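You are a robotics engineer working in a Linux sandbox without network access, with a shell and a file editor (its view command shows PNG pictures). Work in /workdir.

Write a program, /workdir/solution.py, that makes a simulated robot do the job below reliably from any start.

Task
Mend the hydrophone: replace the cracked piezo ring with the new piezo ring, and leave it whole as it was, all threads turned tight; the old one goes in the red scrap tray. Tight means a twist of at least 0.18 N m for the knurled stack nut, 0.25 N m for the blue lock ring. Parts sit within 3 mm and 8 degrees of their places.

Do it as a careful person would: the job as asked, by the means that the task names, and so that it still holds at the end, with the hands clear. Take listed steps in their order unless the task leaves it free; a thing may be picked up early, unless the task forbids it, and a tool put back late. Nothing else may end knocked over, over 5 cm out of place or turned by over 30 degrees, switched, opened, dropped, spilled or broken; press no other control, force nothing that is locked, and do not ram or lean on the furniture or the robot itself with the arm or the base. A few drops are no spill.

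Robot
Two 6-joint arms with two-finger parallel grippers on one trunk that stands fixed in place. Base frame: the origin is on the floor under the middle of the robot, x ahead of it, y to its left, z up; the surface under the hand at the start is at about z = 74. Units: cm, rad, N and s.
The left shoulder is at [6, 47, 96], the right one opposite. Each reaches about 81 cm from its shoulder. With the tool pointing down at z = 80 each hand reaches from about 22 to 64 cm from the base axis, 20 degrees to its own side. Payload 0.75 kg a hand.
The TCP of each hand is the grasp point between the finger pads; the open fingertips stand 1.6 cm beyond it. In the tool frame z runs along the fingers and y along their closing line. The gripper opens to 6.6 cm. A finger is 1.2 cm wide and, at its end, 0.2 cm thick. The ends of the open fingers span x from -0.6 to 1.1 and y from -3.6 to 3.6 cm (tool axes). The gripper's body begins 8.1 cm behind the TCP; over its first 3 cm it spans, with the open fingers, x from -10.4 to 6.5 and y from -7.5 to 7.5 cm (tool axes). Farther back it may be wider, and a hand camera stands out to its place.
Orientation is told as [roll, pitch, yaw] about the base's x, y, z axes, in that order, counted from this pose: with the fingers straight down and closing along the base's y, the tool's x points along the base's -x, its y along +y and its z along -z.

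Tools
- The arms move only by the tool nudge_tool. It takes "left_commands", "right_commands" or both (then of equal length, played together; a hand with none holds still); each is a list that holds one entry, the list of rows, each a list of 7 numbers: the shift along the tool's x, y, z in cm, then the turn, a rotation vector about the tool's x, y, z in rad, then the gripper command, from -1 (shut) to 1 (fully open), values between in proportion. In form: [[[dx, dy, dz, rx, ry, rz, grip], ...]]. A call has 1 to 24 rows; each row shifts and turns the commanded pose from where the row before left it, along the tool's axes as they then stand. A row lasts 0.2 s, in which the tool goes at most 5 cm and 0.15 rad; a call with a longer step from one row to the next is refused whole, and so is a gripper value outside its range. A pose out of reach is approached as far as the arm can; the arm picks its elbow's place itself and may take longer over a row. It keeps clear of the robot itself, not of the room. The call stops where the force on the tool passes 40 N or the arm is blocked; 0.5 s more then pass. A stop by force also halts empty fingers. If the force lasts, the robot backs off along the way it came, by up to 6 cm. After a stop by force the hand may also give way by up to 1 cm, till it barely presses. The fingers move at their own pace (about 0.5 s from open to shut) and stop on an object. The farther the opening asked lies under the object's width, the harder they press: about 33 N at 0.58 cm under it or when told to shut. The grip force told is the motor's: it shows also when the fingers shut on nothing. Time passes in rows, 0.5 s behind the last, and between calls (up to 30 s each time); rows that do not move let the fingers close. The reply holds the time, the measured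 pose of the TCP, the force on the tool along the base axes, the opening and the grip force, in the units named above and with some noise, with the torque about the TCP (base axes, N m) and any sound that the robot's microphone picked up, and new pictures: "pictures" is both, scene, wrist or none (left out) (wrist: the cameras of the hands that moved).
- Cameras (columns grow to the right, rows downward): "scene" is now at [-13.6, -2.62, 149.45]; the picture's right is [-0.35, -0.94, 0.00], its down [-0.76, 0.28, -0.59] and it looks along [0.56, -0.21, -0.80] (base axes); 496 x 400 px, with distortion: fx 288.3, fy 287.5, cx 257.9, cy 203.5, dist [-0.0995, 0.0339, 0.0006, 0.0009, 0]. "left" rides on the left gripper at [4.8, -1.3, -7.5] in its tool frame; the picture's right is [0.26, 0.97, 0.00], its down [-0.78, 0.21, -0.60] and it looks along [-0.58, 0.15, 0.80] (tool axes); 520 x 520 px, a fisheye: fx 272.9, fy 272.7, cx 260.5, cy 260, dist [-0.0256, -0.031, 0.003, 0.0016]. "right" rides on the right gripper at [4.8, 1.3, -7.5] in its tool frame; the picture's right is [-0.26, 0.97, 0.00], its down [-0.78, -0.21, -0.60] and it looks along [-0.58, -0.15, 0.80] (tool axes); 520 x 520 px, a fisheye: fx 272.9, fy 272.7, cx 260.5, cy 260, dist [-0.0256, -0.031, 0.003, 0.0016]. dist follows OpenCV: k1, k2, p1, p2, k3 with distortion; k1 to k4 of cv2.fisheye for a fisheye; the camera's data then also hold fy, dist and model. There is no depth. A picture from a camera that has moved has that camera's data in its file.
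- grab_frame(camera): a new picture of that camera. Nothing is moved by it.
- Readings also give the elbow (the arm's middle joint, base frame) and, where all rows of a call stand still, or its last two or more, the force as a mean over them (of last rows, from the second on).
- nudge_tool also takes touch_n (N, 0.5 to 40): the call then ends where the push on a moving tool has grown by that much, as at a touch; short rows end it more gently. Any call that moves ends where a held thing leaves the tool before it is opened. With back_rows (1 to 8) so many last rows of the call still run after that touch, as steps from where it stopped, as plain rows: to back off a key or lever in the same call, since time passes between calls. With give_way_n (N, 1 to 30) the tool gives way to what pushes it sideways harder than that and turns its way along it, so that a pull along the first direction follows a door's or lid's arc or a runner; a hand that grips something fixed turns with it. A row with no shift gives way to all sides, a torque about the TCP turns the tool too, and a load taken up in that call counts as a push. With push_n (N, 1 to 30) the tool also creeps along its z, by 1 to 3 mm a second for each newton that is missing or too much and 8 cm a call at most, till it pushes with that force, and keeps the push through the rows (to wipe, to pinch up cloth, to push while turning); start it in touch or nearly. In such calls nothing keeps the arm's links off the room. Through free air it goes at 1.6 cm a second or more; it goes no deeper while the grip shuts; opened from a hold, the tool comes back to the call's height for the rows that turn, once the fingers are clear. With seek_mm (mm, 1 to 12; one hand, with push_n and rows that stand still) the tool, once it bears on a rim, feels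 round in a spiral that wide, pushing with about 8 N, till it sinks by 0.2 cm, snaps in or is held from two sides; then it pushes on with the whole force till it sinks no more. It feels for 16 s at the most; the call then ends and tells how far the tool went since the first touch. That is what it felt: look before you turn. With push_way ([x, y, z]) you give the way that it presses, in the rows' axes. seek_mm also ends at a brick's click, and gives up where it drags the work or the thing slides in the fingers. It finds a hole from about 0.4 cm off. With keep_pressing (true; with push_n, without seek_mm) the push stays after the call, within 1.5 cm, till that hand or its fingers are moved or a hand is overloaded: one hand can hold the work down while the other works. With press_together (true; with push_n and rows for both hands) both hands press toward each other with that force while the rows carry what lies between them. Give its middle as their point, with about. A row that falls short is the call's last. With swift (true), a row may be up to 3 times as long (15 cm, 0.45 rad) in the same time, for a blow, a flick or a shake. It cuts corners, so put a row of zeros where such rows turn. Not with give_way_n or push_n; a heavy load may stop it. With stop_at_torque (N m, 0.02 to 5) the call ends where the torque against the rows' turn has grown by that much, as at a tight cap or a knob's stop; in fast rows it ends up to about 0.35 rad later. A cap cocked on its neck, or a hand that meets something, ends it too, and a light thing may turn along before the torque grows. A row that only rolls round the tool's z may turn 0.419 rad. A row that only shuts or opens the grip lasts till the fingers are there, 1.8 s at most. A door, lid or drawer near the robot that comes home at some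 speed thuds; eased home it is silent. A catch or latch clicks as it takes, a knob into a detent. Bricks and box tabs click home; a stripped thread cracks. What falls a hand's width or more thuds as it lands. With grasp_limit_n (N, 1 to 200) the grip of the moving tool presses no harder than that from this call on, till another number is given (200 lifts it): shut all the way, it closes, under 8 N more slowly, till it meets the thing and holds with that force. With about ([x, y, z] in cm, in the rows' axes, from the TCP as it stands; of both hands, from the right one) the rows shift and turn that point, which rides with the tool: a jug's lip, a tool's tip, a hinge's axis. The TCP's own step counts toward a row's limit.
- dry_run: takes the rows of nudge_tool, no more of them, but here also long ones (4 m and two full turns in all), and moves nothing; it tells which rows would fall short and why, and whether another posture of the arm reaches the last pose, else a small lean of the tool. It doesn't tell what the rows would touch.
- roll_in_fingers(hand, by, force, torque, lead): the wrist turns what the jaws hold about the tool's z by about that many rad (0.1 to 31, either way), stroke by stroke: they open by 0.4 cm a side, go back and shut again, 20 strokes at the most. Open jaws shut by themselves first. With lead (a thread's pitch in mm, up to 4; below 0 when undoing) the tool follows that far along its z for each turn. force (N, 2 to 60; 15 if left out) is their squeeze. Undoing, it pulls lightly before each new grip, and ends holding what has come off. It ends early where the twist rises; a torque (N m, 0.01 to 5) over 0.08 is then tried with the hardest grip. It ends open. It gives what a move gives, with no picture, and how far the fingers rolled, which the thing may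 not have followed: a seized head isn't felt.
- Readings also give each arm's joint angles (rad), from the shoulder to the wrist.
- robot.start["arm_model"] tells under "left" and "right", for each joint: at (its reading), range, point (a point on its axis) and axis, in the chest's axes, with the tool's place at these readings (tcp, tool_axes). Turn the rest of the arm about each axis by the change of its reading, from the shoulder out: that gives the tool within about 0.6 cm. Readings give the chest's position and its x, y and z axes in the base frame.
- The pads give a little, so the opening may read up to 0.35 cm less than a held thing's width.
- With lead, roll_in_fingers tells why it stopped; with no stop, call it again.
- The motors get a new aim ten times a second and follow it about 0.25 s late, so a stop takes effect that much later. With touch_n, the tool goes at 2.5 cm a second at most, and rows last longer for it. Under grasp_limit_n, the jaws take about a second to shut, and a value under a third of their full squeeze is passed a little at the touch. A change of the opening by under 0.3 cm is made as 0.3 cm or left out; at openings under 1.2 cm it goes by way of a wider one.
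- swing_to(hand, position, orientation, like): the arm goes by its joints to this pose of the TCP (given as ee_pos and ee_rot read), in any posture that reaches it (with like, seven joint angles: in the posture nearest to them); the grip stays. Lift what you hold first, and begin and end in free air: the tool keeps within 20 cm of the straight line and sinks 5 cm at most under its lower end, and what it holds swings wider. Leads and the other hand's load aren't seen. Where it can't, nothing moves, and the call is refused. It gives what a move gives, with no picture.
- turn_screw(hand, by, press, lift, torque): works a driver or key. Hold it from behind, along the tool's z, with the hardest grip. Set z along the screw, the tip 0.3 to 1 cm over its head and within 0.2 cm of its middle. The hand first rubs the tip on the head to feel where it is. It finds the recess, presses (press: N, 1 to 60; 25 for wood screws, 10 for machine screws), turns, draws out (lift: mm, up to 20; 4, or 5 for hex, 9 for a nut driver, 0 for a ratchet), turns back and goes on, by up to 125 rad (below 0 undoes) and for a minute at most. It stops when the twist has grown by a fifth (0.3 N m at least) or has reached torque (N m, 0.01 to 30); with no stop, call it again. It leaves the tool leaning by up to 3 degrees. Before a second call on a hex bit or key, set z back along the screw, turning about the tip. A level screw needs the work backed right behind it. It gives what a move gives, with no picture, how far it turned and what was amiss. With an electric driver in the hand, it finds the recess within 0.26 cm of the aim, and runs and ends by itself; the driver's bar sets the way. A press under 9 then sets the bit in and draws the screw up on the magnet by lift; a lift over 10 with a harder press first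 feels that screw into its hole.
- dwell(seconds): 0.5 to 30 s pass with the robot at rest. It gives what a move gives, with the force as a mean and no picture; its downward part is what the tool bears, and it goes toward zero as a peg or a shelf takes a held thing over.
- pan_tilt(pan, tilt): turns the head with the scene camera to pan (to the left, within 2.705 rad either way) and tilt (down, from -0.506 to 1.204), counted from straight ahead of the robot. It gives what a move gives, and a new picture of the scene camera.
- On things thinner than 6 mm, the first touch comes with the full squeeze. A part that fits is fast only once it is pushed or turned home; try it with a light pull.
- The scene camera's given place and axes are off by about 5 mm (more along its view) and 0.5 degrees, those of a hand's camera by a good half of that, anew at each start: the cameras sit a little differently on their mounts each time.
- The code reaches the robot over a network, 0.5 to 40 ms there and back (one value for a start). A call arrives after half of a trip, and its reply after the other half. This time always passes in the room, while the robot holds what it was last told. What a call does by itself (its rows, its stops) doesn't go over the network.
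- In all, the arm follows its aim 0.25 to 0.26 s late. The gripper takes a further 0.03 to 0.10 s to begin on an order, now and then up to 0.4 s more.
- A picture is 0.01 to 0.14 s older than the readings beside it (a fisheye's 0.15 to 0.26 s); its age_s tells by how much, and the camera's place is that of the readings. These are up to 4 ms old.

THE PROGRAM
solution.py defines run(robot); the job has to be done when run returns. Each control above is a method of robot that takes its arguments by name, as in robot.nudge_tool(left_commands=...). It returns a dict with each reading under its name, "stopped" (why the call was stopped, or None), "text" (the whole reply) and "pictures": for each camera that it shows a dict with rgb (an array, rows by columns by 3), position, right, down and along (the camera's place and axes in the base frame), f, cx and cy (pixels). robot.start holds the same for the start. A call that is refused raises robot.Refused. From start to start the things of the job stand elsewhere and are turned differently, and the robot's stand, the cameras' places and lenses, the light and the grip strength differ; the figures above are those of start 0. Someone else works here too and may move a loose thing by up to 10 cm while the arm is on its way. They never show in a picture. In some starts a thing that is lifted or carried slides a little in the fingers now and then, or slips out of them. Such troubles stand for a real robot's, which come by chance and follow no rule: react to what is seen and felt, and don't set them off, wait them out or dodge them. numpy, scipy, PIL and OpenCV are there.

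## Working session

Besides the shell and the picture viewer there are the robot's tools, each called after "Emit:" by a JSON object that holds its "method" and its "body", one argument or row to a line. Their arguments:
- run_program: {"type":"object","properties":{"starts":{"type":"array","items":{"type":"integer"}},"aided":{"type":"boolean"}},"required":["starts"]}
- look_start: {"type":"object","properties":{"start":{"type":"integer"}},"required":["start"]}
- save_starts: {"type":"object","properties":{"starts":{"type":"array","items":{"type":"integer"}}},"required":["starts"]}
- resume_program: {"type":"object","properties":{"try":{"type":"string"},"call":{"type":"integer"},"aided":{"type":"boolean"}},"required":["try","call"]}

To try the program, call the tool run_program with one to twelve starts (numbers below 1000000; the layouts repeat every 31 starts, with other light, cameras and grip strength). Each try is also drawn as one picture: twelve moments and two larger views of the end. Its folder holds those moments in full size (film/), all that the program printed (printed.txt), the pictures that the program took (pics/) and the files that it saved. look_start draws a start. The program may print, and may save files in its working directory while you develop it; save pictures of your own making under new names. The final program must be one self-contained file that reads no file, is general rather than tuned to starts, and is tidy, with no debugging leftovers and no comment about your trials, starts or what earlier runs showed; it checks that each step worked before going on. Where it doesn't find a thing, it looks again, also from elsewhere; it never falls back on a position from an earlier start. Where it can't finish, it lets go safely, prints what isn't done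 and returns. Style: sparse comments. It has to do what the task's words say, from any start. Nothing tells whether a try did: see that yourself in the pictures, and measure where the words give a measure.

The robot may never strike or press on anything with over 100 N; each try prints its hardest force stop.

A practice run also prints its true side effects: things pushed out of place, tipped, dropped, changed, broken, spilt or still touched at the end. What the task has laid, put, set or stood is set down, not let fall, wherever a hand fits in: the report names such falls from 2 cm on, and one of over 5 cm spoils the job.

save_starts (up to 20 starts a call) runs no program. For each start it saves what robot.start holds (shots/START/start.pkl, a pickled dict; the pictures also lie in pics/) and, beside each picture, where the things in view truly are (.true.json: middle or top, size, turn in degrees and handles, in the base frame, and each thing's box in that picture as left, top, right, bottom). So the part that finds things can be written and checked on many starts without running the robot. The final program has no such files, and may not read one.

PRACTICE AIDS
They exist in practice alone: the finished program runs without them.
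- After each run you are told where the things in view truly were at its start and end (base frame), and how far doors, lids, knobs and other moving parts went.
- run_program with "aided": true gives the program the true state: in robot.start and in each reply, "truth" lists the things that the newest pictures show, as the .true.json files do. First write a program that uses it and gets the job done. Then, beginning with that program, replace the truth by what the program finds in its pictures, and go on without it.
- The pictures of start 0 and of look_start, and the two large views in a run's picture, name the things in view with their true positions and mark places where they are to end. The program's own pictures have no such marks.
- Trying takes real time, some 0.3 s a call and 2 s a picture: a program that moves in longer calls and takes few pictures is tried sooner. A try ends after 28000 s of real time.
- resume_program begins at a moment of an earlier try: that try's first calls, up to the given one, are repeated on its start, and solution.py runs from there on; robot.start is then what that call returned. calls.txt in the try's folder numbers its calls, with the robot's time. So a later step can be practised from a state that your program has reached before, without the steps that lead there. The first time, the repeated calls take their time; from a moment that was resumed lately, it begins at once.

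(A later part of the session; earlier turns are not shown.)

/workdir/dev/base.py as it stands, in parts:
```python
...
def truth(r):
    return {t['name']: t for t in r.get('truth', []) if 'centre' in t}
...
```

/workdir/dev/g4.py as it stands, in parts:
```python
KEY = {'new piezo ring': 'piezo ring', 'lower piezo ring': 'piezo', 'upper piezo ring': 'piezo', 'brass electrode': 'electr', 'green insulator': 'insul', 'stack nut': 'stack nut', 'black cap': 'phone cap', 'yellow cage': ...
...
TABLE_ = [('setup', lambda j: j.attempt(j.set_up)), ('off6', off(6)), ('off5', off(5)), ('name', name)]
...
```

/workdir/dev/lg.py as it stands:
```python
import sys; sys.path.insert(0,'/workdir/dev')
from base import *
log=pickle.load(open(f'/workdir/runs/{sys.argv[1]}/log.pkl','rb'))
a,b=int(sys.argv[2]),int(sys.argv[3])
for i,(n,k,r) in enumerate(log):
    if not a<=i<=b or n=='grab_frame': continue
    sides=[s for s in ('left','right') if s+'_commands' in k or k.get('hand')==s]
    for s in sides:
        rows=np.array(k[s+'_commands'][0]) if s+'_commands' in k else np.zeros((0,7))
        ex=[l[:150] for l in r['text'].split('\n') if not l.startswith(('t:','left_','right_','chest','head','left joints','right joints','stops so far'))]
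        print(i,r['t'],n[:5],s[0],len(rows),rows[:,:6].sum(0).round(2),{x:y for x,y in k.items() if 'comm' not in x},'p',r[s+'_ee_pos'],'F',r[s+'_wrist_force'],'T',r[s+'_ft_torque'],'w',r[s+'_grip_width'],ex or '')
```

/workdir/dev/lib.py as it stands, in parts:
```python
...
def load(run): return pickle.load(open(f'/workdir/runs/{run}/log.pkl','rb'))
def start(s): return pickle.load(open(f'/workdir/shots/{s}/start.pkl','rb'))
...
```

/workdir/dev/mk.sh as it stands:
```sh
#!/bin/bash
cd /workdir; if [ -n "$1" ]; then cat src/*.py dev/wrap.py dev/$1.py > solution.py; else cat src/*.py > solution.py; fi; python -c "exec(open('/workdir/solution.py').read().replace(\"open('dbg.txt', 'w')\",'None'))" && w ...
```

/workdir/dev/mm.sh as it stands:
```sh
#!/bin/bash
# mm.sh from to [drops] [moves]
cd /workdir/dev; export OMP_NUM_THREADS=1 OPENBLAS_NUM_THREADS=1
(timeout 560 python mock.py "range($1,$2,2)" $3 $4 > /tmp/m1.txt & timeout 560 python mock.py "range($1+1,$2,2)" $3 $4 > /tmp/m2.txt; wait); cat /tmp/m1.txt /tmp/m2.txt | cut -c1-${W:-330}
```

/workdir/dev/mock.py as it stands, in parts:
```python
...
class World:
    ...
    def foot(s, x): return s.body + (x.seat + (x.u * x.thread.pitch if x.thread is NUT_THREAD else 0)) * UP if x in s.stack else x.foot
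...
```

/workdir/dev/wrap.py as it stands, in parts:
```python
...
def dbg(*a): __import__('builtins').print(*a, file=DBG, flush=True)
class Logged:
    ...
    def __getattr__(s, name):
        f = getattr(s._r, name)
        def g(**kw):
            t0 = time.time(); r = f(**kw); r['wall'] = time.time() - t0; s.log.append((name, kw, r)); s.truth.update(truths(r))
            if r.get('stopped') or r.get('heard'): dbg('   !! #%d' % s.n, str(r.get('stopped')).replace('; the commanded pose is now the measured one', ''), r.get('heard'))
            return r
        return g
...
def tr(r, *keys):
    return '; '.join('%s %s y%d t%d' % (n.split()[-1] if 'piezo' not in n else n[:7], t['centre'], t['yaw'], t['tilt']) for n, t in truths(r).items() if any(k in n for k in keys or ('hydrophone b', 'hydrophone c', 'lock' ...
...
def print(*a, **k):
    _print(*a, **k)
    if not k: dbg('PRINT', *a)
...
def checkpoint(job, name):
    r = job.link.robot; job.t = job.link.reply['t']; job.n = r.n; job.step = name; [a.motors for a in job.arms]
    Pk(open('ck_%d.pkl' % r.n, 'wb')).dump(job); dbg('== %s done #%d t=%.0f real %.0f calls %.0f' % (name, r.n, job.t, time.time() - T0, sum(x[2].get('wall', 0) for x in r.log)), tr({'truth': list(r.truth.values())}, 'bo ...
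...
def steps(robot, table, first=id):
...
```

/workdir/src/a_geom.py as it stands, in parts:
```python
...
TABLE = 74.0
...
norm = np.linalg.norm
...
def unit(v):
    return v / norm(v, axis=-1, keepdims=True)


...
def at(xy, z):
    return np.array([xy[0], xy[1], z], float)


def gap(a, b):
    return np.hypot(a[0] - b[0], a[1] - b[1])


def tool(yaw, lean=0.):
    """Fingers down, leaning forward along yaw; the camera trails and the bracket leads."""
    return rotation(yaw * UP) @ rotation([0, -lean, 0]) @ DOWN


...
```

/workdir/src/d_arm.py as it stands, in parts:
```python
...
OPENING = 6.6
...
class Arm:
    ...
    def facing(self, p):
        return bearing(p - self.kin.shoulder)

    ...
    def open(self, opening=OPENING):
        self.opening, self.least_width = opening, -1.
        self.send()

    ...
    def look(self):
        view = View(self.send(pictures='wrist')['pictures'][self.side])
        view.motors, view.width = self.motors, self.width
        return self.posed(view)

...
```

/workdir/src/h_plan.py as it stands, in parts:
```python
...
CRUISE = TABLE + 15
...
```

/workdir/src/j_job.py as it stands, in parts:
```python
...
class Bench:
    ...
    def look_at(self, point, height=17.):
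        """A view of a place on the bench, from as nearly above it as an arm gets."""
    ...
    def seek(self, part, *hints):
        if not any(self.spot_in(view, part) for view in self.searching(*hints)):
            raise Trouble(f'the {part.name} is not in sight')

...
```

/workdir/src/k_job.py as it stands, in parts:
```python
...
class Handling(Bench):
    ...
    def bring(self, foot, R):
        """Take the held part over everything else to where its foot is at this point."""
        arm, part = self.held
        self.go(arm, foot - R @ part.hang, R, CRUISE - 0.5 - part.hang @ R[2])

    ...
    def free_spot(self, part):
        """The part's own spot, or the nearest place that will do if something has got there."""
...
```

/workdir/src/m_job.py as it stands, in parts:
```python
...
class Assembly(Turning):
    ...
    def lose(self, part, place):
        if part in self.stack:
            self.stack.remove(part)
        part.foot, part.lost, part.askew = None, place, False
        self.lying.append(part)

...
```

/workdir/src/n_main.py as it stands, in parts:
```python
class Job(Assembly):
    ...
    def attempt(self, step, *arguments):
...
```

```bash
cd /workdir/dev; grep -h "cage" /workdir/runs/038_start7/dbg.txt | sed -n 1,40p | cut -c1-220; python lg.py 038_start7 417 424 | cut -c1-260
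```

```text
     shift #135 to [37.7  -4.82 86.9 ] off [-0.1  -0.11  0.04] F [2.9, 4.2, -3.3] cage [37.3, -5.2, 84.2] y-6 t0  y-6 t0
     shift #136 to [37.53 -4.84 94.21] off [-0.06 -0.17  0.07] F [1.3, 0.7, -2.6] cage [37.2, -5.3, 91.5] y-7 t0  y-6 t0
     shift #140 to [ 48.42 -19.8   80.51] off [-0.1   0.14  0.24] F [3.2, 3.0, 9.4] cage [47.8, -19.8, 77.9] y-58 t0  y-6 t0
   laid yellow cage [ 48.37 -19.56  74.  ]
   lined up yellow cage [36.58 -5.73 85.8 ] hang [-0.09 -0.09  6.59] tilt [0.7 0.2 0. ] cage [34.6, -1.5, 92.3] y93 t1
     shift #449 to [36.56 -5.87 92.29] off [-0.03 -0.19  0.03] F [2.3, 1.7, 2.5] cage [36.1, -6.0, 89.7] y93 t1  y-8 t0
     shift #450 to [36.56 -5.87 91.01] off [ 0.06 -0.05  0.02] F [0.9, 0.6, 3.0] cage [36.2, -5.9, 88.4] y93 t1  y-8 t0
     shift #451 to [36.56 -5.87 89.73] off [ 0.05 -0.11  0.12] F [2.0, -0.3, 1.0] cage [36.2, -5.9, 87.2] y93 t1  y-8 t0
     shift #452 to [36.56 -5.87 88.55] off [ 0.07 -0.05 -0.  ] F [1.6, 0.2, 1.1] cage [36.2, -5.9, 85.9] y93 t1  y-8 t0
     shift #453 to [36.56 -5.87 87.25] off [ 0.08 -0.07  0.13] F [2.2, 0.2, 2.4] cage [36.2, -5.9, 84.7] y93 t1  y-8 t0
     shift #454 to [36.56 -5.87 86.08] off [ 0.08 -0.1   0.1 ] F [0.7, 0.6, 2.0] cage [36.2, -5.9, 83.5] y93 t1  y-8 t0
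     shift #455 to [36.56 -5.87 84.89] off [ 0.02 -0.01  0.47] F [1.4, -0.3, 10.3] cage [36.2, -5.8, 82.7] y94 t0  y-8 t0
   lowered yellow cage to -0.03
   TWIST yellow cage True u -0.01 idle 0.12
417 832.2 nudge r 1 [-0. -0. -0.  0.  0.  0.] {'pictures': 'wrist'} p [48.51, -19.81, 86.64] F [1.0, 0.8, 2.3] T [-0.08, 0.03, 0.06] w 5.88 
418 834.2 nudge r 5 [-0.05  0.31  2.25  0.   -0.01 -0.01] {} p [48.17, -19.8, 83.67] F [-1.4, -1.0, 0.0] T [-0.03, 0.05, 0.0] w 5.88 
419 835.8 nudge r 5 [-0.08 -0.01  1.87 -0.   -0.   -0.  ] {} p [48.11, -19.61, 81.92] F [-1.5, -1.2, -0.2] T [-0.01, 0.06, 0.08] w 5.88 
420 837.2 nudge r 1 [ 0. -0.  0.  0.  0.  0.] {'grasp_limit_n': 200} p [48.13, -19.59, 81.93] F [0.0, -0.5, 0.0] T [-0.06, 0.1, 0.04] w 4.2 
421 840.6 nudge r 13 [-10.59  18.81 -14.36   0.     0.01  -1.35] {'swift': True} p [37.34, -4.41, 96.46] F [5.1, 7.1, 2.1] T [-0.11, 0.0, -0.07] w 0.0 ['heard: thud', 'stopped in row 11 (right hand): the held thing left the tool; the commanded pose is now the 
422 841.4 nudge r 1 [ 0.01  0.01 -0.32  0.   -0.    0.  ] {} p [37.24, -4.52, 96.45] F [-2.9, -3.7, -1.5] T [-0.02, 0.03, -0.02] w 0.0 
423 842.7 nudge r 1 [-0.  0.  0.  0.  0.  0.] {} p [37.27, -4.56, 96.46] F [0.9, 2.8, 0.3] T [-0.05, 0.01, 0.03] w 1.7 
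424 843.6 nudge l 1 [ 0.57  0.69  0.51 -0.01 -0.01  0.02] {} p [36.71, -0.91, 76.32] F [0.8, 2.8, 2.4] T [-0.13, 0.12, 0.04] w 1.15 
```

```bash
cd /workdir/dev; cp g4.py g5.py; cat >> g5.py <<'EOF'
DROP = []
def drop_test(j):
    rng = np.random.default_rng(1); arm = j.worker; r = j.link.robot; plain = r._r.nudge_tool
    def nudge(**k):
        key = arm.side + '_commands'
        if DROP and k.get('swift') and key in k and len(k[key][0]) > 4:
            rows = k[key][0]; at_ = int(rng.integers(1, len(rows) - 1)); DROP.clear()
            for row in rows[at_:]: row[6] = 1.
            dbg('   DROPPING in row', at_, 'of', len(rows))
        return r.__getattr__('nudge_tool')(**k)
    r.nudge_tool = nudge
    parts = j.parts[-2:]
    for i in range(18):
        if not parts: break
        part = parts[i % len(parts)]
        j.attempt(j.fetch, part)
        here = part.foot.copy(); goal = j.free_spot(part)
        if gap(goal, here) < 6: goal = j.foot + 9 * unit(goal - j.foot)
        DROP.append(1); j.bring(at(goal, CRUISE - 0.5), tool(arm.facing(goal) + rng.uniform(-1, 1))); DROP.clear()
        arm.opening = arm.told = OPENING; arm.open(); arm.look(); place = arm.p; j.held = None; j.lose(part, place)
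        key = KEY[part.name]; t = [t for n, t in r.truth.items() if key in n][0]
        dbg('PRINT DROPPED', part.name, here, place, t['centre'], t['tilt'], tr({'truth': list(r.truth.values())}, 'lock'))
        j.look_at(at(t['centre'], TABLE)); t = [t for n, t in r.truth.items() if key in n][0]
        dbg('PRINT LIES', part.name, t)
        if t['tilt'] > 20 or t['centre'][2] > 79:
            for h, d in ((11, 0), (11, 4), (22, 0)): j.look_at(at(t['centre'], TABLE) + [0, d, 0], h)
            parts.remove(part); part.foot = at(t['centre'], TABLE); checkpoint(j, 'off5')
        else: j.seek(part, part.lost)
def is_start(robot, *ids):
    return any(norm(np.array(pickle.load(open('/workdir/shots/%d/start.pkl' % i, 'rb'))['left_ee_pos']) - robot.start['left_ee_pos']) < .02 and np.abs(pickle.load(open('/workdir/shots/%d/start.pkl' % i, 'rb'))['pictures']['scene']['rgb'].mean() - robot.start['pictures']['scene']['rgb'].mean()) < .5 for i in ids)
def run(robot):
    dbg(time.ctime()); steps(robot, TABLE_[:3] + [('drops', drop_test)] if is_start(robot, 43, 46) else TABLE_); dbg(time.ctime())
EOF
cd ..; python - <<'EOF'
import pickle
for i in (12,43,15,46):
    s=pickle.load(open(f'/workdir/shots/{i}/start.pkl','rb')); print(i,s['left_ee_pos'],s['pictures']['scene']['rgb'].mean())
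EOF
dev/mk.sh g5; cd dev; ./mm.sh 0 20 0.004 0.02
```

```text
12 [34.59, 6.87, 100.85] 111.66988911290322
43 [34.96, 4.41, 97.67] 106.26929771505377
15 [38.13, 35.11, 109.4] 122.84125168010753
46 [38.66, 26.81, 100.09] 110.07190860215054
2018 solution.py
0 OK  t=797 n=488 cpu 26 back 0.0 {} TA: the right hand lost its load at [33.1 -8.9 88.9].
2 OK  t=816 n=507 cpu 19 back 0.1 {} TA: the right hand lost its load at [ 37.5 -15.9  89. ]. TA: the right hand lost its load at [45.  -9.  83.8].
4 BAD t=592 n=378 cpu 54 back 13.7 {} TA: the right hand lost its load at [ 29.8 -18.4  83.7]. TA: the right hand lost its load at [ 33.2 -14.5  88.9]. TA: the right hand lost its load at [32.4 -0.8 87.1]. TA: the brass electrode cannot be handed over. Stopped: the brass electrode cannot be handed over.
6 OK  t=815 n=506 cpu 21 back 0.0 {'hands': (-0.49, 399)} TA: the right hand lost its load at [33.  -0.  90.8]. TA: the right hand was stopped at [33.  -0.  83.8]: left the tool.
8 BAD t=401 n=295 cpu 58 back 8.0 {} TA: the new piezo ring cannot be handed over. Stopped: the new piezo ring cannot be handed over.
10 OK  t=745 n=462 cpu 12 back 0.0 {}
12 OK  t=794 n=485 cpu 14 back 0.0 {'room': (-0.07, 55)} TA: the right hand lost its load at [37.7 -4.9 87. ].
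14 OK  t=745 n=460 cpu 12 back 0.0 {'parts': (-0.49, 120), 'load': (-0.49, 342)} TA: the right hand lost its load at [40.4 -5.8 95.1]. TA: the right hand lost its load at [37.6 -3.7 85.6].
16 OK  t=806 n=491 cpu 20 back 0.0 {'load': (-0.15, 258)} TA: the right hand lost its load at [41.  -6.  90.9]. TA: the right hand lost its load at [ 37.3 -10.5  88.8]. TA: the right hand lost its load at [ 37.1 -12.6  88.8].
18 BAD t=605 n=397 cpu 11 back 11.2 {} TA: the right hand lost its load at [ 41.  -20.7  88.9]. TA: the right hand lost its load at [ 38.  -14.   84.7]. TA: the right hand lost its load at [ 34.8 -23.4  89. ]. TA: the right hand lost its load at [ 41.4 -17.6  88.9]. TA: the green insulator is not in sight. Stopped: the green ins
1 OK  t=688 n=412 cpu 15 back 0.0 {} TA: the right hand lost its load at [ 49.8 -29.7  83.1].
3 OK  t=861 n=556 cpu 17 back 0.0 {'room': (-2.42, 64), 'parts': (-3.48, 157), 'load': (-1.01, 155)} TA: the right hand lost its load at [ 41.  -12.   86.6]. TA: the right hand lost its load at [ 41.  -12.   93.9]. TA: the right hand lost its load at [ 41.  -12.   86.1]. TA: the right hand lost its load at [ 41.  -12.   83.8]. T
5 BAD t=484 n=304 cpu 10 back 5.6 {} TA: the right hand lost its load at [ 39.9 -14.9  88.9]. TA: the upper piezo ring is not in sight. Stopped: the upper piezo ring is not in sight.
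7 OK  t=708 n=435 cpu 14 back 0.0 {} TA: the right hand lost its load at [37.  -6.  86.5].
9 OK  t=682 n=418 cpu 13 back 0.0 {}
11 OK  t=645 n=399 cpu 13 back 0.1 {'room': (-1.18, 371), 'parts': (-0.15, 371)}
13 BAD t=575 n=345 cpu 39 back 7.0 {} TA: the right hand lost its load at [ 41.  -16.5  88.8]. TA: the right hand lost its load at [ 39.8 -23.5  89. ]. TA: the right hand lost its load at [40.3 -9.8 87.2]. TA: the stack nut cannot be handed over. Stopped: the stack nut cannot be handed over.
15 OK  t=654 n=415 cpu 12 back 0.0 {'parts': (-3.96, 225), 'load': (-0.13, 156)} TA: the left hand lost its load at [44.  10.  88.9].
17 OK  t=671 n=406 cpu 10 back 0.0 {}
19 BAD t=354 n=251 cpu 8 back 15.7 {'drag': (-2.07, 47)} TA: the new piezo ring is not in sight. Stopped: the new piezo ring is not in sight.
```

Emit:
{"method": "run_program", "body": {
  "starts": [5,8,11,2,14,16,17,18,19,1,43,46],
  "aided": true
}}

```text
start 5: the program ran to its end; ended at 551 s after 292 calls; force stops 0; side effects: none; picture: runs/039_start5/film.png
truly, at the start (base frame, cm): hydrophone body middle [45.3, -1.6, 79.5], turned -32.0 degrees; piezo ring middle [45.9, 21.1, 74.7], turned -37.0 degrees; yellow guard cage middle [44.9, -2.3, 82.7], turned -32.0 degrees; black hydrophone cap middle [44.9, -2.3, 82.3], turned -32.0 degrees; blue lock ring middle [44.9, -2.3, 78.9], turned -32.0 degrees; red scrap tray top [52.4, 9.2, 74.4], turned 6.0 degrees; microphone foot middle [36.1, -37.8, 76.4], turned -80.0 degrees; microphone foot middle [43.1, -37.8, 76.4], turned -105.0 degrees; microphone foot middle [50.1, -37.8, 76.4], turned -65.0 degrees; pink piezo washer middle [36.1, -46.0, 74.4], turned -90.0 degrees; pink piezo washer middle [43.1, -46.0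, 74.4], turned -90.0 degrees; pink piezo washer middle [50.1, -46.0, 74.4], turned -90.0 degrees; red scrap tray middle [52.4, 9.2, 75.2], turned 6.0 degrees; white jack plug middle [34.4, 31.9, 74.7], turned 177.0 degrees; yellow jack plug middle [38.1, 31.9, 74.7], turned 177.0 degrees; red jack plug middle [41.8, 31.9, 74.7], turned 177.0 degrees
truly, at the end (base frame, cm): hydrophone body middle [40.6, -5.0, 79.5], turned -9.0 degrees; piezo ring middle [45.9, 21.1, 74.7], turned -37.0 degrees; yellow guard cage middle [40.4, -5.7, 82.7], turned -9.0 degrees; black hydrophone cap middle [40.4, -5.7, 82.3], turned -9.0 degrees; blue lock ring middle [40.4, -5.7, 78.9], turned -9.0 degrees; red scrap tray middle [52.4, 9.2, 75.2], turned 6.0 degrees; microphone foot middle [36.1, -37.8, 76.4], turned -80.0 degrees; pink piezo washer middle [36.1, -46.0, 74.4], turned -90.0 degrees; microphone foot middle [43.1, -37.8, 76.4], turned -105.0 degrees; pink piezo washer middle [43.1, -46.0, 74.4], turned -90.0 degrees; black weight middle [36.1, -54.2, 74.5], turned -90.0 degrees; red jack plug middle [41.8, 31.9, 74.7], turned 177.0 degrees; yellow jack plug middle [38.1, 31.9, 74.7], turned 177.0 degrees; brass weight middle [43.1, -54.2, 74.5], turned -90.0 degrees; blue jack plug middle [45.5, 31.9, 74.7], turned 177.0 degrees; microphone foot middle [50.1, -37.8, 76.4], turned -65.0 degrees
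Trying again: the holding hand could not measure the hydrophone.
Trying again: the holding hand could not measure the hydrophone.
Trying again: the holding hand could not measure the hydrophone.
Trying again: the holding hand could not measure the hydrophone.
Trying again: the holding hand could not measure the hydrophone.
~~~^^
  File "solution.py", line 1188, in calibrate_holder
    raise Trouble('the holding hand could not measure the hydrophone')
<run_path>.Trouble: the holding hand could not measure the hydrophone

start 8: the program ran to its end; ended at 892 s after 487 calls; force stops 0; side effects: none; picture: runs/039_start8/film.png
truly, at the start (base frame, cm): hydrophone body middle [49.8, -16.1, 79.5], turned -156.0 degrees; piezo ring middle [50.3, 0.0, 74.7], turned -105.0 degrees; yellow guard cage middle [49.5, -15.5, 82.7], turned -156.0 degrees; black hydrophone cap middle [49.5, -15.5, 82.3], turned -156.0 degrees; blue lock ring middle [49.5, -15.5, 78.9], turned -156.0 degrees; red scrap tray top [39.3, 7.4, 74.4], turned -57.0 degrees; red scrap tray middle [39.3, 7.4, 75.2], turned -57.0 degrees; white jack plug middle [29.4, 21.9, 74.7], turned 177.0 degrees; yellow jack plug middle [33.1, 21.9, 74.7], turned 177.0 degrees; microphone foot middle [31.1, -47.8, 76.4], turned -80.0 degrees; red jack plug middle [36.8, 21.9, 74.7], turned 177.0 degrees; microphone foot middle [38.1, -47.8, 76.4], turned -105.0 degrees; blue jack plug middle [40.5, 21.9, 74.7], turned 177.0 degrees; microphone foot middle [45.1, -47.8, 76.4], turned -65.0 degrees; green jack plug middle [44.2, 21.9, 74.7], turned 177.0 degrees; pink piezo washer middle [31.1, -56.0, 74.4], turned -90.0 degrees
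truly, at the end (base frame, cm): hydrophone body middle [47.8, -9.6, 79.5], turned 87.0 degrees; piezo ring middle [32.2, -19.6, 74.7], turned -121.0 degrees; yellow guard cage middle [48.6, -9.6, 82.7], turned 87.0 degrees; black hydrophone cap middle [48.6, -9.6, 82.3], turned 87.0 degrees; blue lock ring middle [48.6, -9.6, 78.9], turned 87.0 degrees; red scrap tray middle [39.3, 7.4, 75.2], turned -57.0 degrees; microphone foot middle [31.1, -47.8, 76.4], turned -80.0 degrees; green jack plug middle [44.2, 21.9, 74.7], turned 177.0 degrees; blue jack plug middle [40.5, 21.9, 74.7], turned 177.0 degrees; microphone foot middle [38.1, -47.8, 76.4], turned -105.0 degrees; microphone foot middle [45.1, -47.8, 76.4], turned -65.0 degrees; pink piezo washer middle [31.1, -56.0, 74.4], turned -90.0 degrees; pink piezo washer middle [38.1, -56.0, 74.4], turned -90.0 degrees; hydrophone leaflet middle [77.9, -15.4, 87.3], turned -99.0 degrees; pink piezo washer middle [45.1, -56.0, 74.4], turned -90.0 degrees; black weight middle [31.1, -64.2, 74.5], turned -90.0 degrees
Trying again: the left hand cannot reach [ 41.8 -10.4  77.1].
Trying again: the left hand cannot reach [ 40.4 -10.3  77.1].
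Trying again: the left hand cannot reach [ 40.3 -10.8  78.9].
Trying again: the yellow cage is not in sight.
Trying again: the left hand cannot reach [44.  -9.  77.1].
Trying again: the left hand cannot reach [44.  -9.2 77.1].
Trying again: the left hand cannot reach [44.  -9.2 77.1].
Trying again: the left hand cannot reach [44.1 -9.2 77.1].
 ~~~~~~~~~^^^^^^^^^^^^
  File "solution.py", line 474, in line
    raise Trouble(f'the {self.side} hand cannot reach {np.round(p, 1)}')
<run_path>.Trouble: the left hand cannot reach [44.  -9.2 77.1]

start 11: the program ran to its end; ended at 1028 s after 509 calls; force stops 0; side effects: none; picture: runs/039_start11/film.png
truly, at the start (base frame, cm): hydrophone body middle [40.6, 1.1, 79.5], turned -79.0 degrees; piezo ring middle [31.9, 13.9, 74.7], turned -65.0 degrees; yellow guard cage middle [39.9, 1.0, 82.7], turned -79.0 degrees; black hydrophone cap middle [39.9, 1.0, 82.3], turned -79.0 degrees; blue lock ring middle [39.9, 1.0, 78.9], turned -79.0 degrees; red scrap tray top [61.8, 7.5, 74.4], turned -8.0 degrees; microphone foot middle [31.1, -32.8, 76.4], turned -80.0 degrees; microphone foot middle [38.1, -32.8, 76.4], turned -105.0 degrees; microphone foot middle [45.1, -32.8, 76.4], turned -65.0 degrees; pink piezo washer middle [31.1, -41.0, 74.4], turned -90.0 degrees; pink piezo washer middle [38.1, -41.0, 74.4], turned -90.0 degrees; yellow jack plug middle [33.1, 36.9, 74.7], turned 177.0 degrees; white jack plug middle [29.4, 36.9, 74.7], turned 177.0 degrees; red jack plug middle [36.8, 36.9, 74.7], turned 177.0 degrees; pink piezo washer middle [45.1, -41.0, 74.4], turned -90.0 degrees; blue jack plug middle [40.5, 36.9, 74.7], turned 177.0 degrees
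truly, at the end (base frame, cm): hydrophone body middle [39.6, 0.6, 79.5], turned -83.0 degrees; yellow guard cage middle [38.8, 0.5, 82.7], turned -125.0 degrees; black hydrophone cap middle [38.8, 0.5, 82.3], turned -107.0 degrees; blue lock ring middle [38.8, 0.5, 78.9], turned -42.0 degrees; cracked piezo ring middle [62.6, 7.0, 75.1], turned -48.0 degrees; red scrap tray top [61.6, 7.6, 74.4], turned -7.0 degrees; white jack plug middle [29.4, 36.9, 74.7], turned 177.0 degrees; yellow jack plug middle [33.1, 36.9, 74.7], turned 177.0 degrees; pink piezo washer middle [31.1, -41.0, 74.4], turned -90.0 degrees; microphone foot middle [31.1, -32.8, 76.4], turned -80.0 degrees; red jack plug middle [36.8, 36.9, 74.7], turned 177.0 degrees; pink piezo washer middle [38.1, -41.0, 74.4], turned -90.0 degrees; black weight middle [31.1, -49.2, 74.5], turned -90.0 degrees; microphone foot middle [38.1, -32.8, 76.4], turned -105.0 degrees; blue jack plug middle [40.5, 36.9, 74.7], turned 177.0 degrees; brass weight middle [38.1, -49.2, 74.5], turned -90.0 degrees

start 2: the program ran to its end; ended at 1006 s after 549 calls; force stops 0; side effects: none; picture: runs/039_start2/film.png
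truly, at the start (base frame, cm): hydrophone body middle [46.1, -4.8, 79.5], turned -35.0 degrees; piezo ring middle [49.1, 5.3, 74.7], turned 9.0 degrees; yellow guard cage middle [45.7, -5.4, 82.7], turned -35.0 degrees; black hydrophone cap middle [45.7, -5.4, 82.3], turned -35.0 degrees; blue lock ring middle [45.7, -5.4, 78.9], turned -35.0 degrees; red scrap tray top [35.7, 7.8, 74.4], turned 93.0 degrees; microphone foot middle [38.1, -32.9, 76.4], turned -105.0 degrees; microphone foot middle [45.1, -32.9, 76.4], turned -65.0 degrees; microphone foot middle [31.1, -32.9, 76.4], turned -80.0 degrees; red scrap tray middle [35.7, 7.8, 75.2], turned 93.0 degrees; pink piezo washer middle [38.1, -41.1, 74.4], turned -90.0 degrees; pink piezo washer middle [45.1, -41.1, 74.4], turned -90.0 degrees; pink piezo washer middle [31.1, -41.1, 74.4], turned -90.0 degrees; brass weight middle [38.1, -49.3, 74.5], turned -90.0 degrees; purple weight middle [45.1, -49.3, 74.5], turned -90.0 degrees; hydrophone leaflet middle [67.2, -1.4, 87.3], turned -86.0 degrees
truly, at the end (base frame, cm): hydrophone body middle [46.6, -5.4, 79.5], turned -37.0 degrees; yellow guard cage middle [46.2, -6.0, 82.7], turned 7.0 degrees; black hydrophone cap middle [46.1, -6.0, 82.3], turned -10.0 degrees; blue lock ring middle [46.1, -6.0, 78.9], turned 100.0 degrees; cracked piezo ring middle [36.1, 7.5, 75.1], turned -36.0 degrees; red scrap tray top [35.8, 7.8, 74.4], turned 93.0 degrees; white jack plug middle [29.4, 36.9, 74.7], turned 177.0 degrees; yellow jack plug middle [33.1, 36.9, 74.7], turned 177.0 degrees; pink piezo washer middle [31.1, -41.1, 74.4], turned -90.0 degrees; microphone foot middle [31.1, -32.9, 76.4], turned -80.0 degrees; red jack plug middle [36.8, 36.9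, 74.7], turned 177.0 degrees; pink piezo washer middle [38.1, -41.1, 74.4], turned -90.0 degrees; microphone foot middle [38.1, -32.9, 76.4], turned -105.0 degrees; black weight middle [31.1, -49.3, 74.5], turned -90.0 degrees; blue jack plug middle [40.5, 36.9, 74.7], turned 177.0 degrees; brass weight middle [38.1, -49.3, 74.5], turned -90.0 degrees
Trying again: the right hand lost its load at [ 38.  -10.3  89. ].

start 14: the program ran to its end; ended at 768 s after 423 calls; force stops 0; side effects: none; picture: runs/039_start14/film.png
truly, at the start (base frame, cm): hydrophone body middle [38.3, -3.4, 79.5], turned -64.0 degrees; piezo ring middle [56.4, -12.9, 74.7], turned -4.0 degrees; yellow guard cage middle [37.6, -3.7, 82.7], turned -64.0 degrees; black hydrophone cap middle [37.6, -3.7, 82.3], turned -64.0 degrees; blue lock ring middle [37.6, -3.7, 78.9], turned -64.0 degrees; red scrap tray top [53.7, 2.4, 74.4], turned -41.0 degrees; yellow jack plug middle [33.1, 26.9, 74.7], turned 177.0 degrees; red jack plug middle [36.8, 26.9, 74.7], turned 177.0 degrees; white jack plug middle [29.4, 26.9, 74.7], turned 177.0 degrees; blue jack plug middle [40.5, 26.9, 74.7], turned 177.0 degrees; green jack plug middle [44.2, 26.9, 74.7], turned 177.0 degrees; red scrap tray middle [53.7, 2.4, 75.2], turned -41.0 degrees; microphone foot middle [31.1, -42.9, 76.4], turned -80.0 degrees; microphone foot middle [38.1, -42.9, 76.4], turned -105.0 degrees; microphone foot middle [45.1, -42.9, 76.4], turned -65.0 degrees
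truly, at the end (base frame, cm): hydrophone body middle [39.6, -7.5, 79.5], turned -32.0 degrees; piezo ring middle [34.4, -19.8, 74.7], turned 6.0 degrees; yellow guard cage middle [39.2, -8.2, 82.7], turned -32.0 degrees; black hydrophone cap middle [39.2, -8.2, 82.3], turned -32.0 degrees; blue lock ring middle [39.2, -8.2, 78.9], turned -32.0 degrees; red scrap tray top [53.2, 1.5, 74.4], turned -41.0 degrees; microphone foot middle [31.1, -42.9, 76.4], turned -80.0 degrees; microphone foot middle [38.1, -42.9, 76.4], turned -105.0 degrees; pink piezo washer middle [31.1, -51.1, 74.4], turned -90.0 degrees; white jack plug middle [29.4, 26.9, 74.7], turned 177.0 degrees; yellow jack plug middle [33.1, 26.9, 74.7], turned 177.0 degrees; red jack plug middle [36.8, 26.9, 74.7], turned 177.0 degrees; pink piezo washer middle [38.1, -51.1, 74.4], turned -90.0 degrees; microphone foot middle [45.1, -42.9, 76.4], turned -65.0 degrees; blue jack plug middle [40.5, 26.9, 74.7], turned 177.0 degrees; green jack plug middle [44.2, 26.9, 74.7], turned 177.0 degrees
Trying again: the cable gland could not be gripped.
Trying again: the left hand was stopped at [38.7 -0.9 75.9]: stopped in row 1 (left hand): the held thing left the tool; the commanded pose is now the measured one.
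Trying again: the cable gland could not be gripped.
Trying again: the right hand was stopped at [39.4 -7.1 84. ]: stopped in row 5 (left hand): the held thing left the tool; the commanded pose is now the measured one.
Trying again: the left hand cannot reach [41.3 -4.7 75.8].
Trying again: the right hand cannot reach [40.8 -6.4 89.6].
Trying again: the right hand cannot reach [40.8 -6.4 89.6].
Trying again: the right hand cannot reach [40.8 -6.4 89.6].
^^^^^^^^^^^^^^^^^^^^
  File "solution.py", line 491, in sweep
    raise Trouble(f'the {self.side} hand cannot reach {np.round(p, 1)}')
<run_path>.Trouble: the right hand cannot reach [40.8 -6.4 89.6]

start 16: the program ran to its end; ended at 1171 s after 616 calls; force stops 0; side effects: none; picture: runs/039_start16/film.png
truly, at the start (base frame, cm): hydrophone body middle [52.3, -9.5, 79.5], turned -127.0 degrees; piezo ring middle [38.9, 10.3, 74.7], turned 31.0 degrees; yellow guard cage middle [51.7, -9.1, 82.7], turned -127.0 degrees; black hydrophone cap middle [51.7, -9.1, 82.3], turned -127.0 degrees; blue lock ring middle [51.7, -9.1, 78.9], turned -127.0 degrees; red scrap tray top [58.0, 19.6, 74.4], turned -115.0 degrees; white jack plug middle [34.4, 31.9, 74.7], turned 177.0 degrees; yellow jack plug middle [38.1, 31.9, 74.7], turned 177.0 degrees; red jack plug middle [41.8, 31.9, 74.7], turned 177.0 degrees; blue jack plug middle [45.5, 31.9, 74.7], turned 177.0 degrees; red scrap tray middle [58.0, 19.6, 75.2], turned -115.0 degrees; green jack plug middle [49.2, 31.9, 74.7], turned 177.0 degrees; microphone foot middle [36.1, -37.9, 76.4], turned -80.0 degrees; microphone foot middle [43.1, -37.9, 76.4], turned -105.0 degrees; microphone foot middle [50.1, -37.9, 76.4], turned -65.0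 degrees; pink piezo washer middle [36.1, -46.1, 74.4], turned -90.0 degrees
truly, at the end (base frame, cm): hydrophone body middle [37.2, -3.0, 79.5], turned -7.0 degrees; piezo ring middle [43.4, -27.3, 74.7], turned -32.0 degrees; yellow guard cage middle [37.1, -3.8, 82.7], turned -7.0 degrees; black hydrophone cap middle [37.1, -3.8, 82.3], turned -7.0 degrees; blue lock ring middle [37.1, -3.8, 78.9], turned -7.0 degrees; red scrap tray middle [58.0, 19.6, 75.2], turned -115.0 degrees; yellow jack plug middle [38.1, 31.9, 74.7], turned 177.0 degrees; red jack plug middle [41.8, 31.9, 74.7], turned 177.0 degrees; white jack plug middle [34.4, 31.9, 74.7], turned 177.0 degrees; blue jack plug middle [45.5, 31.9, 74.7], turned 177.0 degrees; green jack plug middle [49.2, 31.9, 74.7], turned 177.0 degrees; microphone foot middle [36.1, -37.9, 76.4], turned -80.0 degrees; pink piezo washer middle [36.1, -46.1, 74.4], turned -90.0 degrees; microphone foot middle [43.1, -37.9, 76.4], turned -105.0 degrees; pink piezo washer middle [43.1, -46.1, 74.4], turned -90.0 degrees; black weight middle [36.1, -54.3, 74.5], turned -90.0 degrees
Trying again: the cable gland could not be gripped.
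Trying again: the cable gland could not be gripped.
Trying again: the cable gland could not be gripped.
Trying again: the cable gland could not be gripped.
Trying again: the cable gland could not be gripped.
, in set_up
    self.hold()
    ~~~~~~~~~^^
  File "solution.py", line 1313, in hold
    raise Trouble('the cable gland could not be gripped')
<run_path>.Trouble: the cable gland could not be gripped

start 17: the program ran to its end; ended at 949 s after 506 calls; force stops 0; side effects: none; picture: runs/039_start17/film.png
truly, at the start (base frame, cm): hydrophone body middle [44.7, -22.2, 79.5], turned -151.0 degrees; piezo ring middle [34.2, 1.5, 74.7], turned 6.0 degrees; yellow guard cage middle [44.3, -21.6, 82.7], turned -151.0 degrees; black hydrophone cap middle [44.3, -21.6, 82.3], turned -151.0 degrees; blue lock ring middle [44.3, -21.6, 78.9], turned -151.0 degrees; red scrap tray top [48.8, -5.8, 74.4], turned 24.0 degrees; red scrap tray middle [48.8, -5.8, 75.2], turned 24.0 degrees; microphone foot middle [45.1, -47.9, 76.4], turned -65.0 degrees; microphone foot middle [38.1, -47.9, 76.4], turned -105.0 degrees; microphone foot middle [31.1, -47.9, 76.4], turned -80.0 degrees; red jack plug middle [36.8, 21.9, 74.7], turned 177.0 degrees; yellow jack plug middle [33.1, 21.9, 74.7], turned 177.0 degrees; blue jack plug middle [40.5, 21.9, 74.7], turned 177.0 degrees; white jack plug middle [29.4, 21.9, 74.7], turned 177.0 degrees; pink piezo washer middle [45.1, -56.1, 74.4], turned -90.0 degrees; pink piezo washer middle [38.1, -56.1, 74.4], turned -90.0 degrees
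truly, at the end (base frame, cm): hydrophone body middle [43.9, -21.2, 79.5], turned -143.0 degrees; piezo ring middle [43.4, -20.6, 80.2], turned -109.0 degrees; brass electrode middle [43.4, -20.6, 81.3], turned -152.0 degrees; piezo ring middle [43.4, -20.6, 82.4], turned -143.0 degrees; green insulator middle [43.4, -20.5, 83.6], turned -154.0 degrees; yellow guard cage middle [43.4, -20.5, 82.7], turned -115.0 degrees; knurled stack nut middle [43.4, -20.6, 84.5], turned -24.0 degrees; black hydrophone cap middle [43.4, -20.6, 82.3], turned -114.0 degrees; blue lock ring middle [43.4, -20.6, 78.9], turned -11.0 degrees; cracked piezo ring middle [49.0, -5.5, 75.1], turned -52.0 degrees; red scrap tray top [48.8, -5.8, 74.4], turned 24.0 degrees; microphone foot middle [31.1, -47.9, 76.4], turned -80.0 degrees; microphone foot middle [38.1, -47.9, 76.4], turned -105.0 degrees; microphone foot middle [45.1, -47.9, 76.4], turned -65.0 degrees; pink piezo washer middle [31.1, -56.1, 74.4], turned -90.0 degrees; white jack plug middle [29.4, 21.9, 74.7], turned 177.0 degrees

start 18: the program ran to its end; ended at 827 s after 408 calls; force stops 0; side effects: none; picture: runs/039_start18/film.png
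truly, at the start (base frame, cm): hydrophone body middle [49.7, -14.6, 79.5], turned -134.0 degrees; piezo ring middle [48.2, -3.0, 74.7], turned 77.0 degrees; yellow guard cage middle [49.2, -14.0, 82.7], turned -134.0 degrees; black hydrophone cap middle [49.2, -14.0, 82.3], turned -134.0 degrees; blue lock ring middle [49.2, -14.0, 78.9], turned -134.0 degrees; red scrap tray top [57.7, 1.0, 74.4], turned -172.0 degrees; white jack plug middle [34.4, 16.9, 74.7], turned 177.0 degrees; yellow jack plug middle [38.1, 16.9, 74.7], turned 177.0 degrees; red jack plug middle [41.8, 16.9, 74.7], turned 177.0 degrees; blue jack plug middle [45.5, 16.9, 74.7], turned 177.0 degrees; green jack plug middle [49.2, 16.9, 74.7], turned 177.0 degrees; microphone foot middle [43.1, -52.9, 76.4], turned -105.0 degrees; microphone foot middle [50.1, -52.9, 76.4], turned -65.0 degrees; red scrap tray middle [57.7, 1.0, 75.2], turned -172.0 degrees; microphone foot middle [36.1, -52.9, 76.4], turned -80.0 degrees; pink piezo washer middle [43.1, -61.1, 74.4], turned -90.0 degrees
truly, at the end (base frame, cm): hydrophone body middle [41.7, -13.0, 79.5], turned -43.0 degrees; piezo ring middle [41.2, -13.5, 80.2], turned 73.0 degrees; brass electrode middle [41.2, -13.5, 81.3], turned 36.0 degrees; piezo ring middle [41.2, -13.5, 82.4], turned -31.0 degrees; green insulator middle [41.2, -13.5, 83.6], turned -44.0 degrees; yellow guard cage middle [47.7, -20.0, 77.9], turned -114.0 degrees; knurled stack nut middle [41.2, -13.6, 84.5], turned 74.0 degrees; black hydrophone cap middle [42.9, -24.8, 77.5], turned -63.0 degrees; blue lock ring middle [47.7, -20.0, 74.7], turned -1.0 degrees; cracked piezo ring middle [41.4, -32.2, 74.7], turned -40.0 degrees; red scrap tray top [57.7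, 1.0, 74.4], turned -172.0 degrees; microphone foot middle [36.1, -52.9, 76.4], turned -80.0 degrees; microphone foot middle [43.1, -52.9, 76.4], turned -105.0 degrees; pink piezo washer middle [36.1, -61.1, 74.4], turned -90.0 degrees; white jack plug middle [34.4, 16.9, 74.7], turned 177.0 degrees; microphone foot middle [50.1, -52.9, 76.4], turned -65.0 degrees
Trying again: the right hand was stopped at [ 43.  -13.3  78.6]: stopped in row 9 (left hand): the held thing left the tool; the commanded pose is now the measured one.
Trying again: the stack nut could not be gripped to turn it.
Trying again: the left hand cannot reach [45.8 -8.2 89. ].
Trying again: the left hand cannot reach [45.9 -8.2 89. ].
Trying again: the left hand cannot reach [45.9 -8.2 89. ].
Trying again: the left hand cannot reach [45.9 -8.2 89. ].
^^^^^^^^^^^^^^^^^^^^^
  File "solution.py", line 491, in sweep
    raise Trouble(f'the {self.side} hand cannot reach {np.round(p, 1)}')
<run_path>.Trouble: the left hand cannot reach [45.9 -8.2 89. ]

start 19: the program did not end by itself; ended at 1163 s after 625 calls; force stops 0; side effects: none; picture: runs/039_start19/film.png
truly, at the start (base frame, cm): hydrophone body middle [53.3, -13.9, 79.5], turned -129.0 degrees; piezo ring middle [45.1, -14.3, 74.7], turned -9.0 degrees; yellow guard cage middle [52.7, -13.4, 82.7], turned -129.0 degrees; black hydrophone cap middle [52.7, -13.4, 82.3], turned -129.0 degrees; blue lock ring middle [52.7, -13.4, 78.9], turned -129.0 degrees; red scrap tray top [55.6, 3.9, 74.4], turned -77.0 degrees; white jack plug middle [29.4, 16.9, 74.7], turned 177.0 degrees; yellow jack plug middle [33.1, 16.9, 74.7], turned 177.0 degrees; red jack plug middle [36.8, 16.9, 74.7], turned 177.0 degrees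; blue jack plug middle [40.5, 16.9, 74.7], turned 177.0 degrees; green jack plug middle [44.2, 16.9, 74.7], turned 177.0 degrees; microphone foot middle [38.1, -52.9, 76.4], turned -105.0 degrees; microphone foot middle [45.1, -52.9, 76.4], turned -65.0 degrees; hydrophone leaflet middle [75.4, -21.6, 87.3], turned -93.0 degrees; microphone foot middle [31.1, -52.9, 76.4], turned -80.0 degrees; red scrap tray middle [55.6, 3.9, 75.2], turned -77.0 degrees
truly, at the end (base frame, cm): hydrophone body middle [36.9, -14.2, 79.5], turned -16.0 degrees; piezo ring middle [33.7, -27.4, 74.7], turned -24.0 degrees; yellow guard cage middle [36.7, -14.9, 82.7], turned -16.0 degrees; black hydrophone cap middle [36.7, -14.9, 82.3], turned -16.0 degrees; blue lock ring middle [36.7, -14.9, 78.9], turned -16.0 degrees; red scrap tray middle [55.6, 3.9, 75.2], turned -77.0 degrees; blue jack plug middle [40.5, 16.9, 74.7], turned 177.0 degrees; red jack plug middle [36.8, 16.9, 74.7], turned 177.0 degrees; green jack plug middle [44.2, 16.9, 74.7], turned 177.0 degrees; yellow jack plug middle [33.1, 16.9, 74.7], turned 177.0 degrees; white jack plug middle [29.4, 16.9, 74.7], turned 177.0 degrees; microphone foot middle [31.1, -52.9, 76.4], turned -80.0 degrees; microphone foot middle [38.1, -52.9, 76.4], turned -105.0 degrees; microphone foot middle [45.1, -52.9, 76.4], turned -65.0 degrees; pink piezo washer middle [31.1, -61.1, 74.4], turned -90.0 degrees; pink piezo washer middle [38.1, -61.1, 74.4], turned -90.0 degrees
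Trying again: the cable gland could not be gripped.
Trying again: the cable gland could not be gripped.
Trying again: the cable gland could not be gripped.
Trying again: the cable gland could not be gripped.
Trying again: the cable gland could not be gripped.

start 1: the program ran to its end; ended at 701 s after 351 calls; force stops 0; side effects: none; picture: runs/039_start1/film.png
truly, at the start (base frame, cm): hydrophone body middle [45.4, -7.0, 79.5], turned -87.0 degrees; piezo ring middle [50.5, 6.1, 74.7], turned 87.0 degrees; yellow guard cage middle [44.7, -7.0, 82.7], turned -87.0 degrees; black hydrophone cap middle [44.7, -7.0, 82.3], turned -87.0 degrees; blue lock ring middle [44.7, -7.0, 78.9], turned -87.0 degrees; red scrap tray top [39.5, 2.8, 74.4], turned -177.0 degrees; red scrap tray middle [39.5, 2.8, 75.2], turned -177.0 degrees; yellow jack plug middle [33.1, 26.9, 74.7], turned 177.0 degrees; red jack plug middle [36.8, 26.9, 74.7], turned 177.0 degrees; white jack plug middle [29.4, 26.9, 74.7], turned 177.0 degrees; blue jack plug middle [40.5, 26.9, 74.7], turned 177.0 degrees; green jack plug middle [44.2, 26.9, 74.7], turned 177.0 degrees; microphone foot middle [38.1, -42.9, 76.4], turned -105.0 degrees; microphone foot middle [31.1, -42.9, 76.4], turned -80.0 degrees; microphone foot middle [45.1, -42.9, 76.4], turned -65.0 degrees; hydrophone leaflet middle [71.8, -10.1, 87.3], turned -97.0 degrees
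truly, at the end (base frame, cm): hydrophone body middle [45.0, -8.2, 79.5], turned 60.0 degrees; piezo ring middle [45.7, -8.6, 80.2], turned -86.0 degrees; brass electrode middle [45.7, -8.6, 81.3], turned -109.0 degrees; piezo ring middle [39.7, -9.8, 74.7], turned -81.0 degrees; green insulator middle [43.4, -28.4, 74.5], turned -113.0 degrees; yellow guard cage middle [49.5, -18.7, 77.9], turned -48.0 degrees; knurled stack nut middle [43.4, -22.3, 74.4], turned 21.0 degrees; black hydrophone cap middle [49.7, -29.4, 77.5], turned -39.0 degrees; blue lock ring middle [49.5, -18.8, 74.7], turned 60.0 degrees; cracked piezo ring middle [38.4, -30.9, 74.7], turned -63.0 degrees; red scrap tray top [39.5, 2.8, 74.4], turned -177.0 degrees; microphone foot middle [31.1, -42.9, 76.4], turned -80.0 degrees; microphone foot middle [38.1, -42.9, 76.4], turned -105.0 degrees; pink piezo washer middle [31.1, -51.1, 74.4], turned -90.0 degrees; white jack plug middle [29.4, 26.9, 74.7], turned 177.0 degrees; yellow jack plug middle [33.1, 26.9, 74.7], turned 177.0 degrees
Trying again: the right hand lost its load at [ 39.8 -17.7  89.1].
Trying again: the upper piezo ring cannot be handed over.
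Trying again: the upper piezo ring cannot be handed over.
Trying again: the upper piezo ring cannot be handed over.
Trying again: the upper piezo ring cannot be handed over.

    goal = self.relay(part, spot)
  File "solution.py", line 1412, in relay
    raise Trouble(f'the {part.name} cannot be handed over')
<run_path>.Trouble: the upper piezo ring cannot be handed over

start 43: the program ran to its end; ended at 629 s after 342 calls; force stops 0; side effects: hy body is still touched; picture: runs/039_start43/film.png
truly, at the start (base frame, cm): hydrophone body middle [38.0, -7.8, 79.5], turned -67.0 degrees; piezo ring middle [60.7, -6.3, 74.7], turned 60.0 degrees; yellow guard cage middle [37.3, -8.1, 82.7], turned -67.0 degrees; black hydrophone cap middle [37.3, -8.1, 82.3], turned -67.0 degrees; blue lock ring middle [37.3, -8.1, 78.9], turned -67.0 degrees; red scrap tray top [50.3, -0.6, 74.4], turned 96.0 degrees; red scrap tray middle [50.3, -0.6, 75.2], turned 96.0 degrees; red jack plug middle [36.8, 21.9, 74.7], turned 177.0 degrees; yellow jack plug middle [33.1, 21.9, 74.7], turned 177.0 degrees; blue jack plug middle [40.5, 21.9, 74.7], turned 177.0 degrees; white jack plug middle [29.4, 21.9, 74.7], turned 177.0 degrees; green jack plug middle [44.2, 21.9, 74.7], turned 177.0 degrees; microphone foot middle [38.1, -47.9, 76.4], turned -105.0 degrees; microphone foot middle [45.1, -47.9, 76.4], turned -65.0 degrees; microphone foot middle [31.1, -47.9, 76.4], turned -80.0 degrees; pink piezo washer middle [38.1, -56.1, 74.4], turned -90.0 degrees
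truly, at the end (base frame, cm): hydrophone body middle [37.8, -7.7, 79.5], turned -5.0 degrees; piezo ring middle [33.2, -19.9, 74.7], turned 67.0 degrees; brass electrode middle [37.7, -8.5, 81.3], turned -5.0 degrees; piezo ring middle [37.7, -8.5, 82.4], turned -5.0 degrees; green insulator middle [37.7, -8.5, 83.6], turned -5.0 degrees; yellow guard cage middle [45.6, -12.8, 77.9], turned -73.0 degrees; knurled stack nut middle [37.7, -8.5, 84.5], turned -4.0 degrees; black hydrophone cap middle [52.3, -20.6, 75.9], turned -64.0 degrees; blue lock ring middle [45.6, -12.8, 74.7], turned 20.0 degrees; cracked piezo ring middle [37.7, -8.5, 80.2], turned -5.0 degrees; red scrap tray top [50.3, -0.6, 74.4], turned 96.0 degrees; red scrap tray middle [50.3, -0.6, 75.2], turned 96.0 degrees; red jack plug middle [36.8, 21.9, 74.7], turned 177.0 degrees; blue jack plug middle [40.5, 21.9, 74.7], turned 177.0 degrees; yellow jack plug middle [33.1, 21.9, 74.7], turned 177.0 degrees; green jack plug middle [44.2, 21.9, 74.7], turned 177.0 degrees

start 46: the program ran to its end; ended at 585 s after 324 calls; force stops 0; side effects: hy body is still touched; picture: runs/039_start46/film.png
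truly, at the start (base frame, cm): hydrophone body middle [42.7, 10.9, 79.5], turned -132.0 degrees; piezo ring middle [39.9, 28.9, 74.7], turned -76.0 degrees; yellow guard cage middle [42.1, 11.4, 82.7], turned -132.0 degrees; black hydrophone cap middle [42.1, 11.4, 82.3], turned -132.0 degrees; blue lock ring middle [42.1, 11.4, 78.9], turned -132.0 degrees; red scrap tray top [56.9, 11.3, 74.4], turned -5.0 degrees; red jack plug middle [36.8, 36.9, 74.7], turned 177.0 degrees; blue jack plug middle [40.5, 36.9, 74.7], turned 177.0 degrees; yellow jack plug middle [33.1, 36.9, 74.7], turned 177.0 degrees; green jack plug middle [44.2, 36.9, 74.7], turned 177.0 degrees; white jack plug middle [29.4, 36.9, 74.7], turned 177.0 degrees; red scrap tray middle [56.9, 11.3, 75.2], turned -5.0 degrees; microphone foot middle [38.1, -32.8, 76.4], turned -105.0 degrees; microphone foot middle [31.1, -32.8, 76.4], turned -80.0 degrees; microphone foot middle [45.1, -32.8, 76.4], turned -65.0 degrees; pink piezo washer middle [38.1, -41.0, 74.4], turned -90.0 degrees
truly, at the end (base frame, cm): hydrophone body middle [42.7, 10.8, 79.5], turned -178.0 degrees; piezo ring middle [39.9, 28.9, 74.7], turned -76.0 degrees; brass electrode middle [42.6, 11.5, 81.3], turned -178.0 degrees; piezo ring middle [42.6, 11.5, 82.4], turned -178.0 degrees; green insulator middle [42.6, 11.5, 83.6], turned -177.0 degrees; yellow guard cage middle [46.2, 19.5, 77.9], turned 179.0 degrees; knurled stack nut middle [42.6, 11.5, 84.5], turned -177.0 degrees; black hydrophone cap middle [40.3, 19.6, 77.5], turned -120.0 degrees; blue lock ring middle [46.2, 19.5, 74.7], turned -71.0 degrees; cracked piezo ring middle [42.6, 11.5, 80.2], turned -178.0 degrees; red scrap tray top [56.9, 11.3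, 74.4], turned -5.0 degrees; red scrap tray middle [56.9, 11.3, 75.2], turned -5.0 degrees; green jack plug middle [44.2, 36.9, 74.7], turned 177.0 degrees; blue jack plug middle [40.5, 36.9, 74.7], turned 177.0 degrees; red jack plug middle [36.8, 36.9, 74.7], turned 177.0 degrees; yellow jack plug middle [33.1, 36.9, 74.7], turned 177.0 degrees
```

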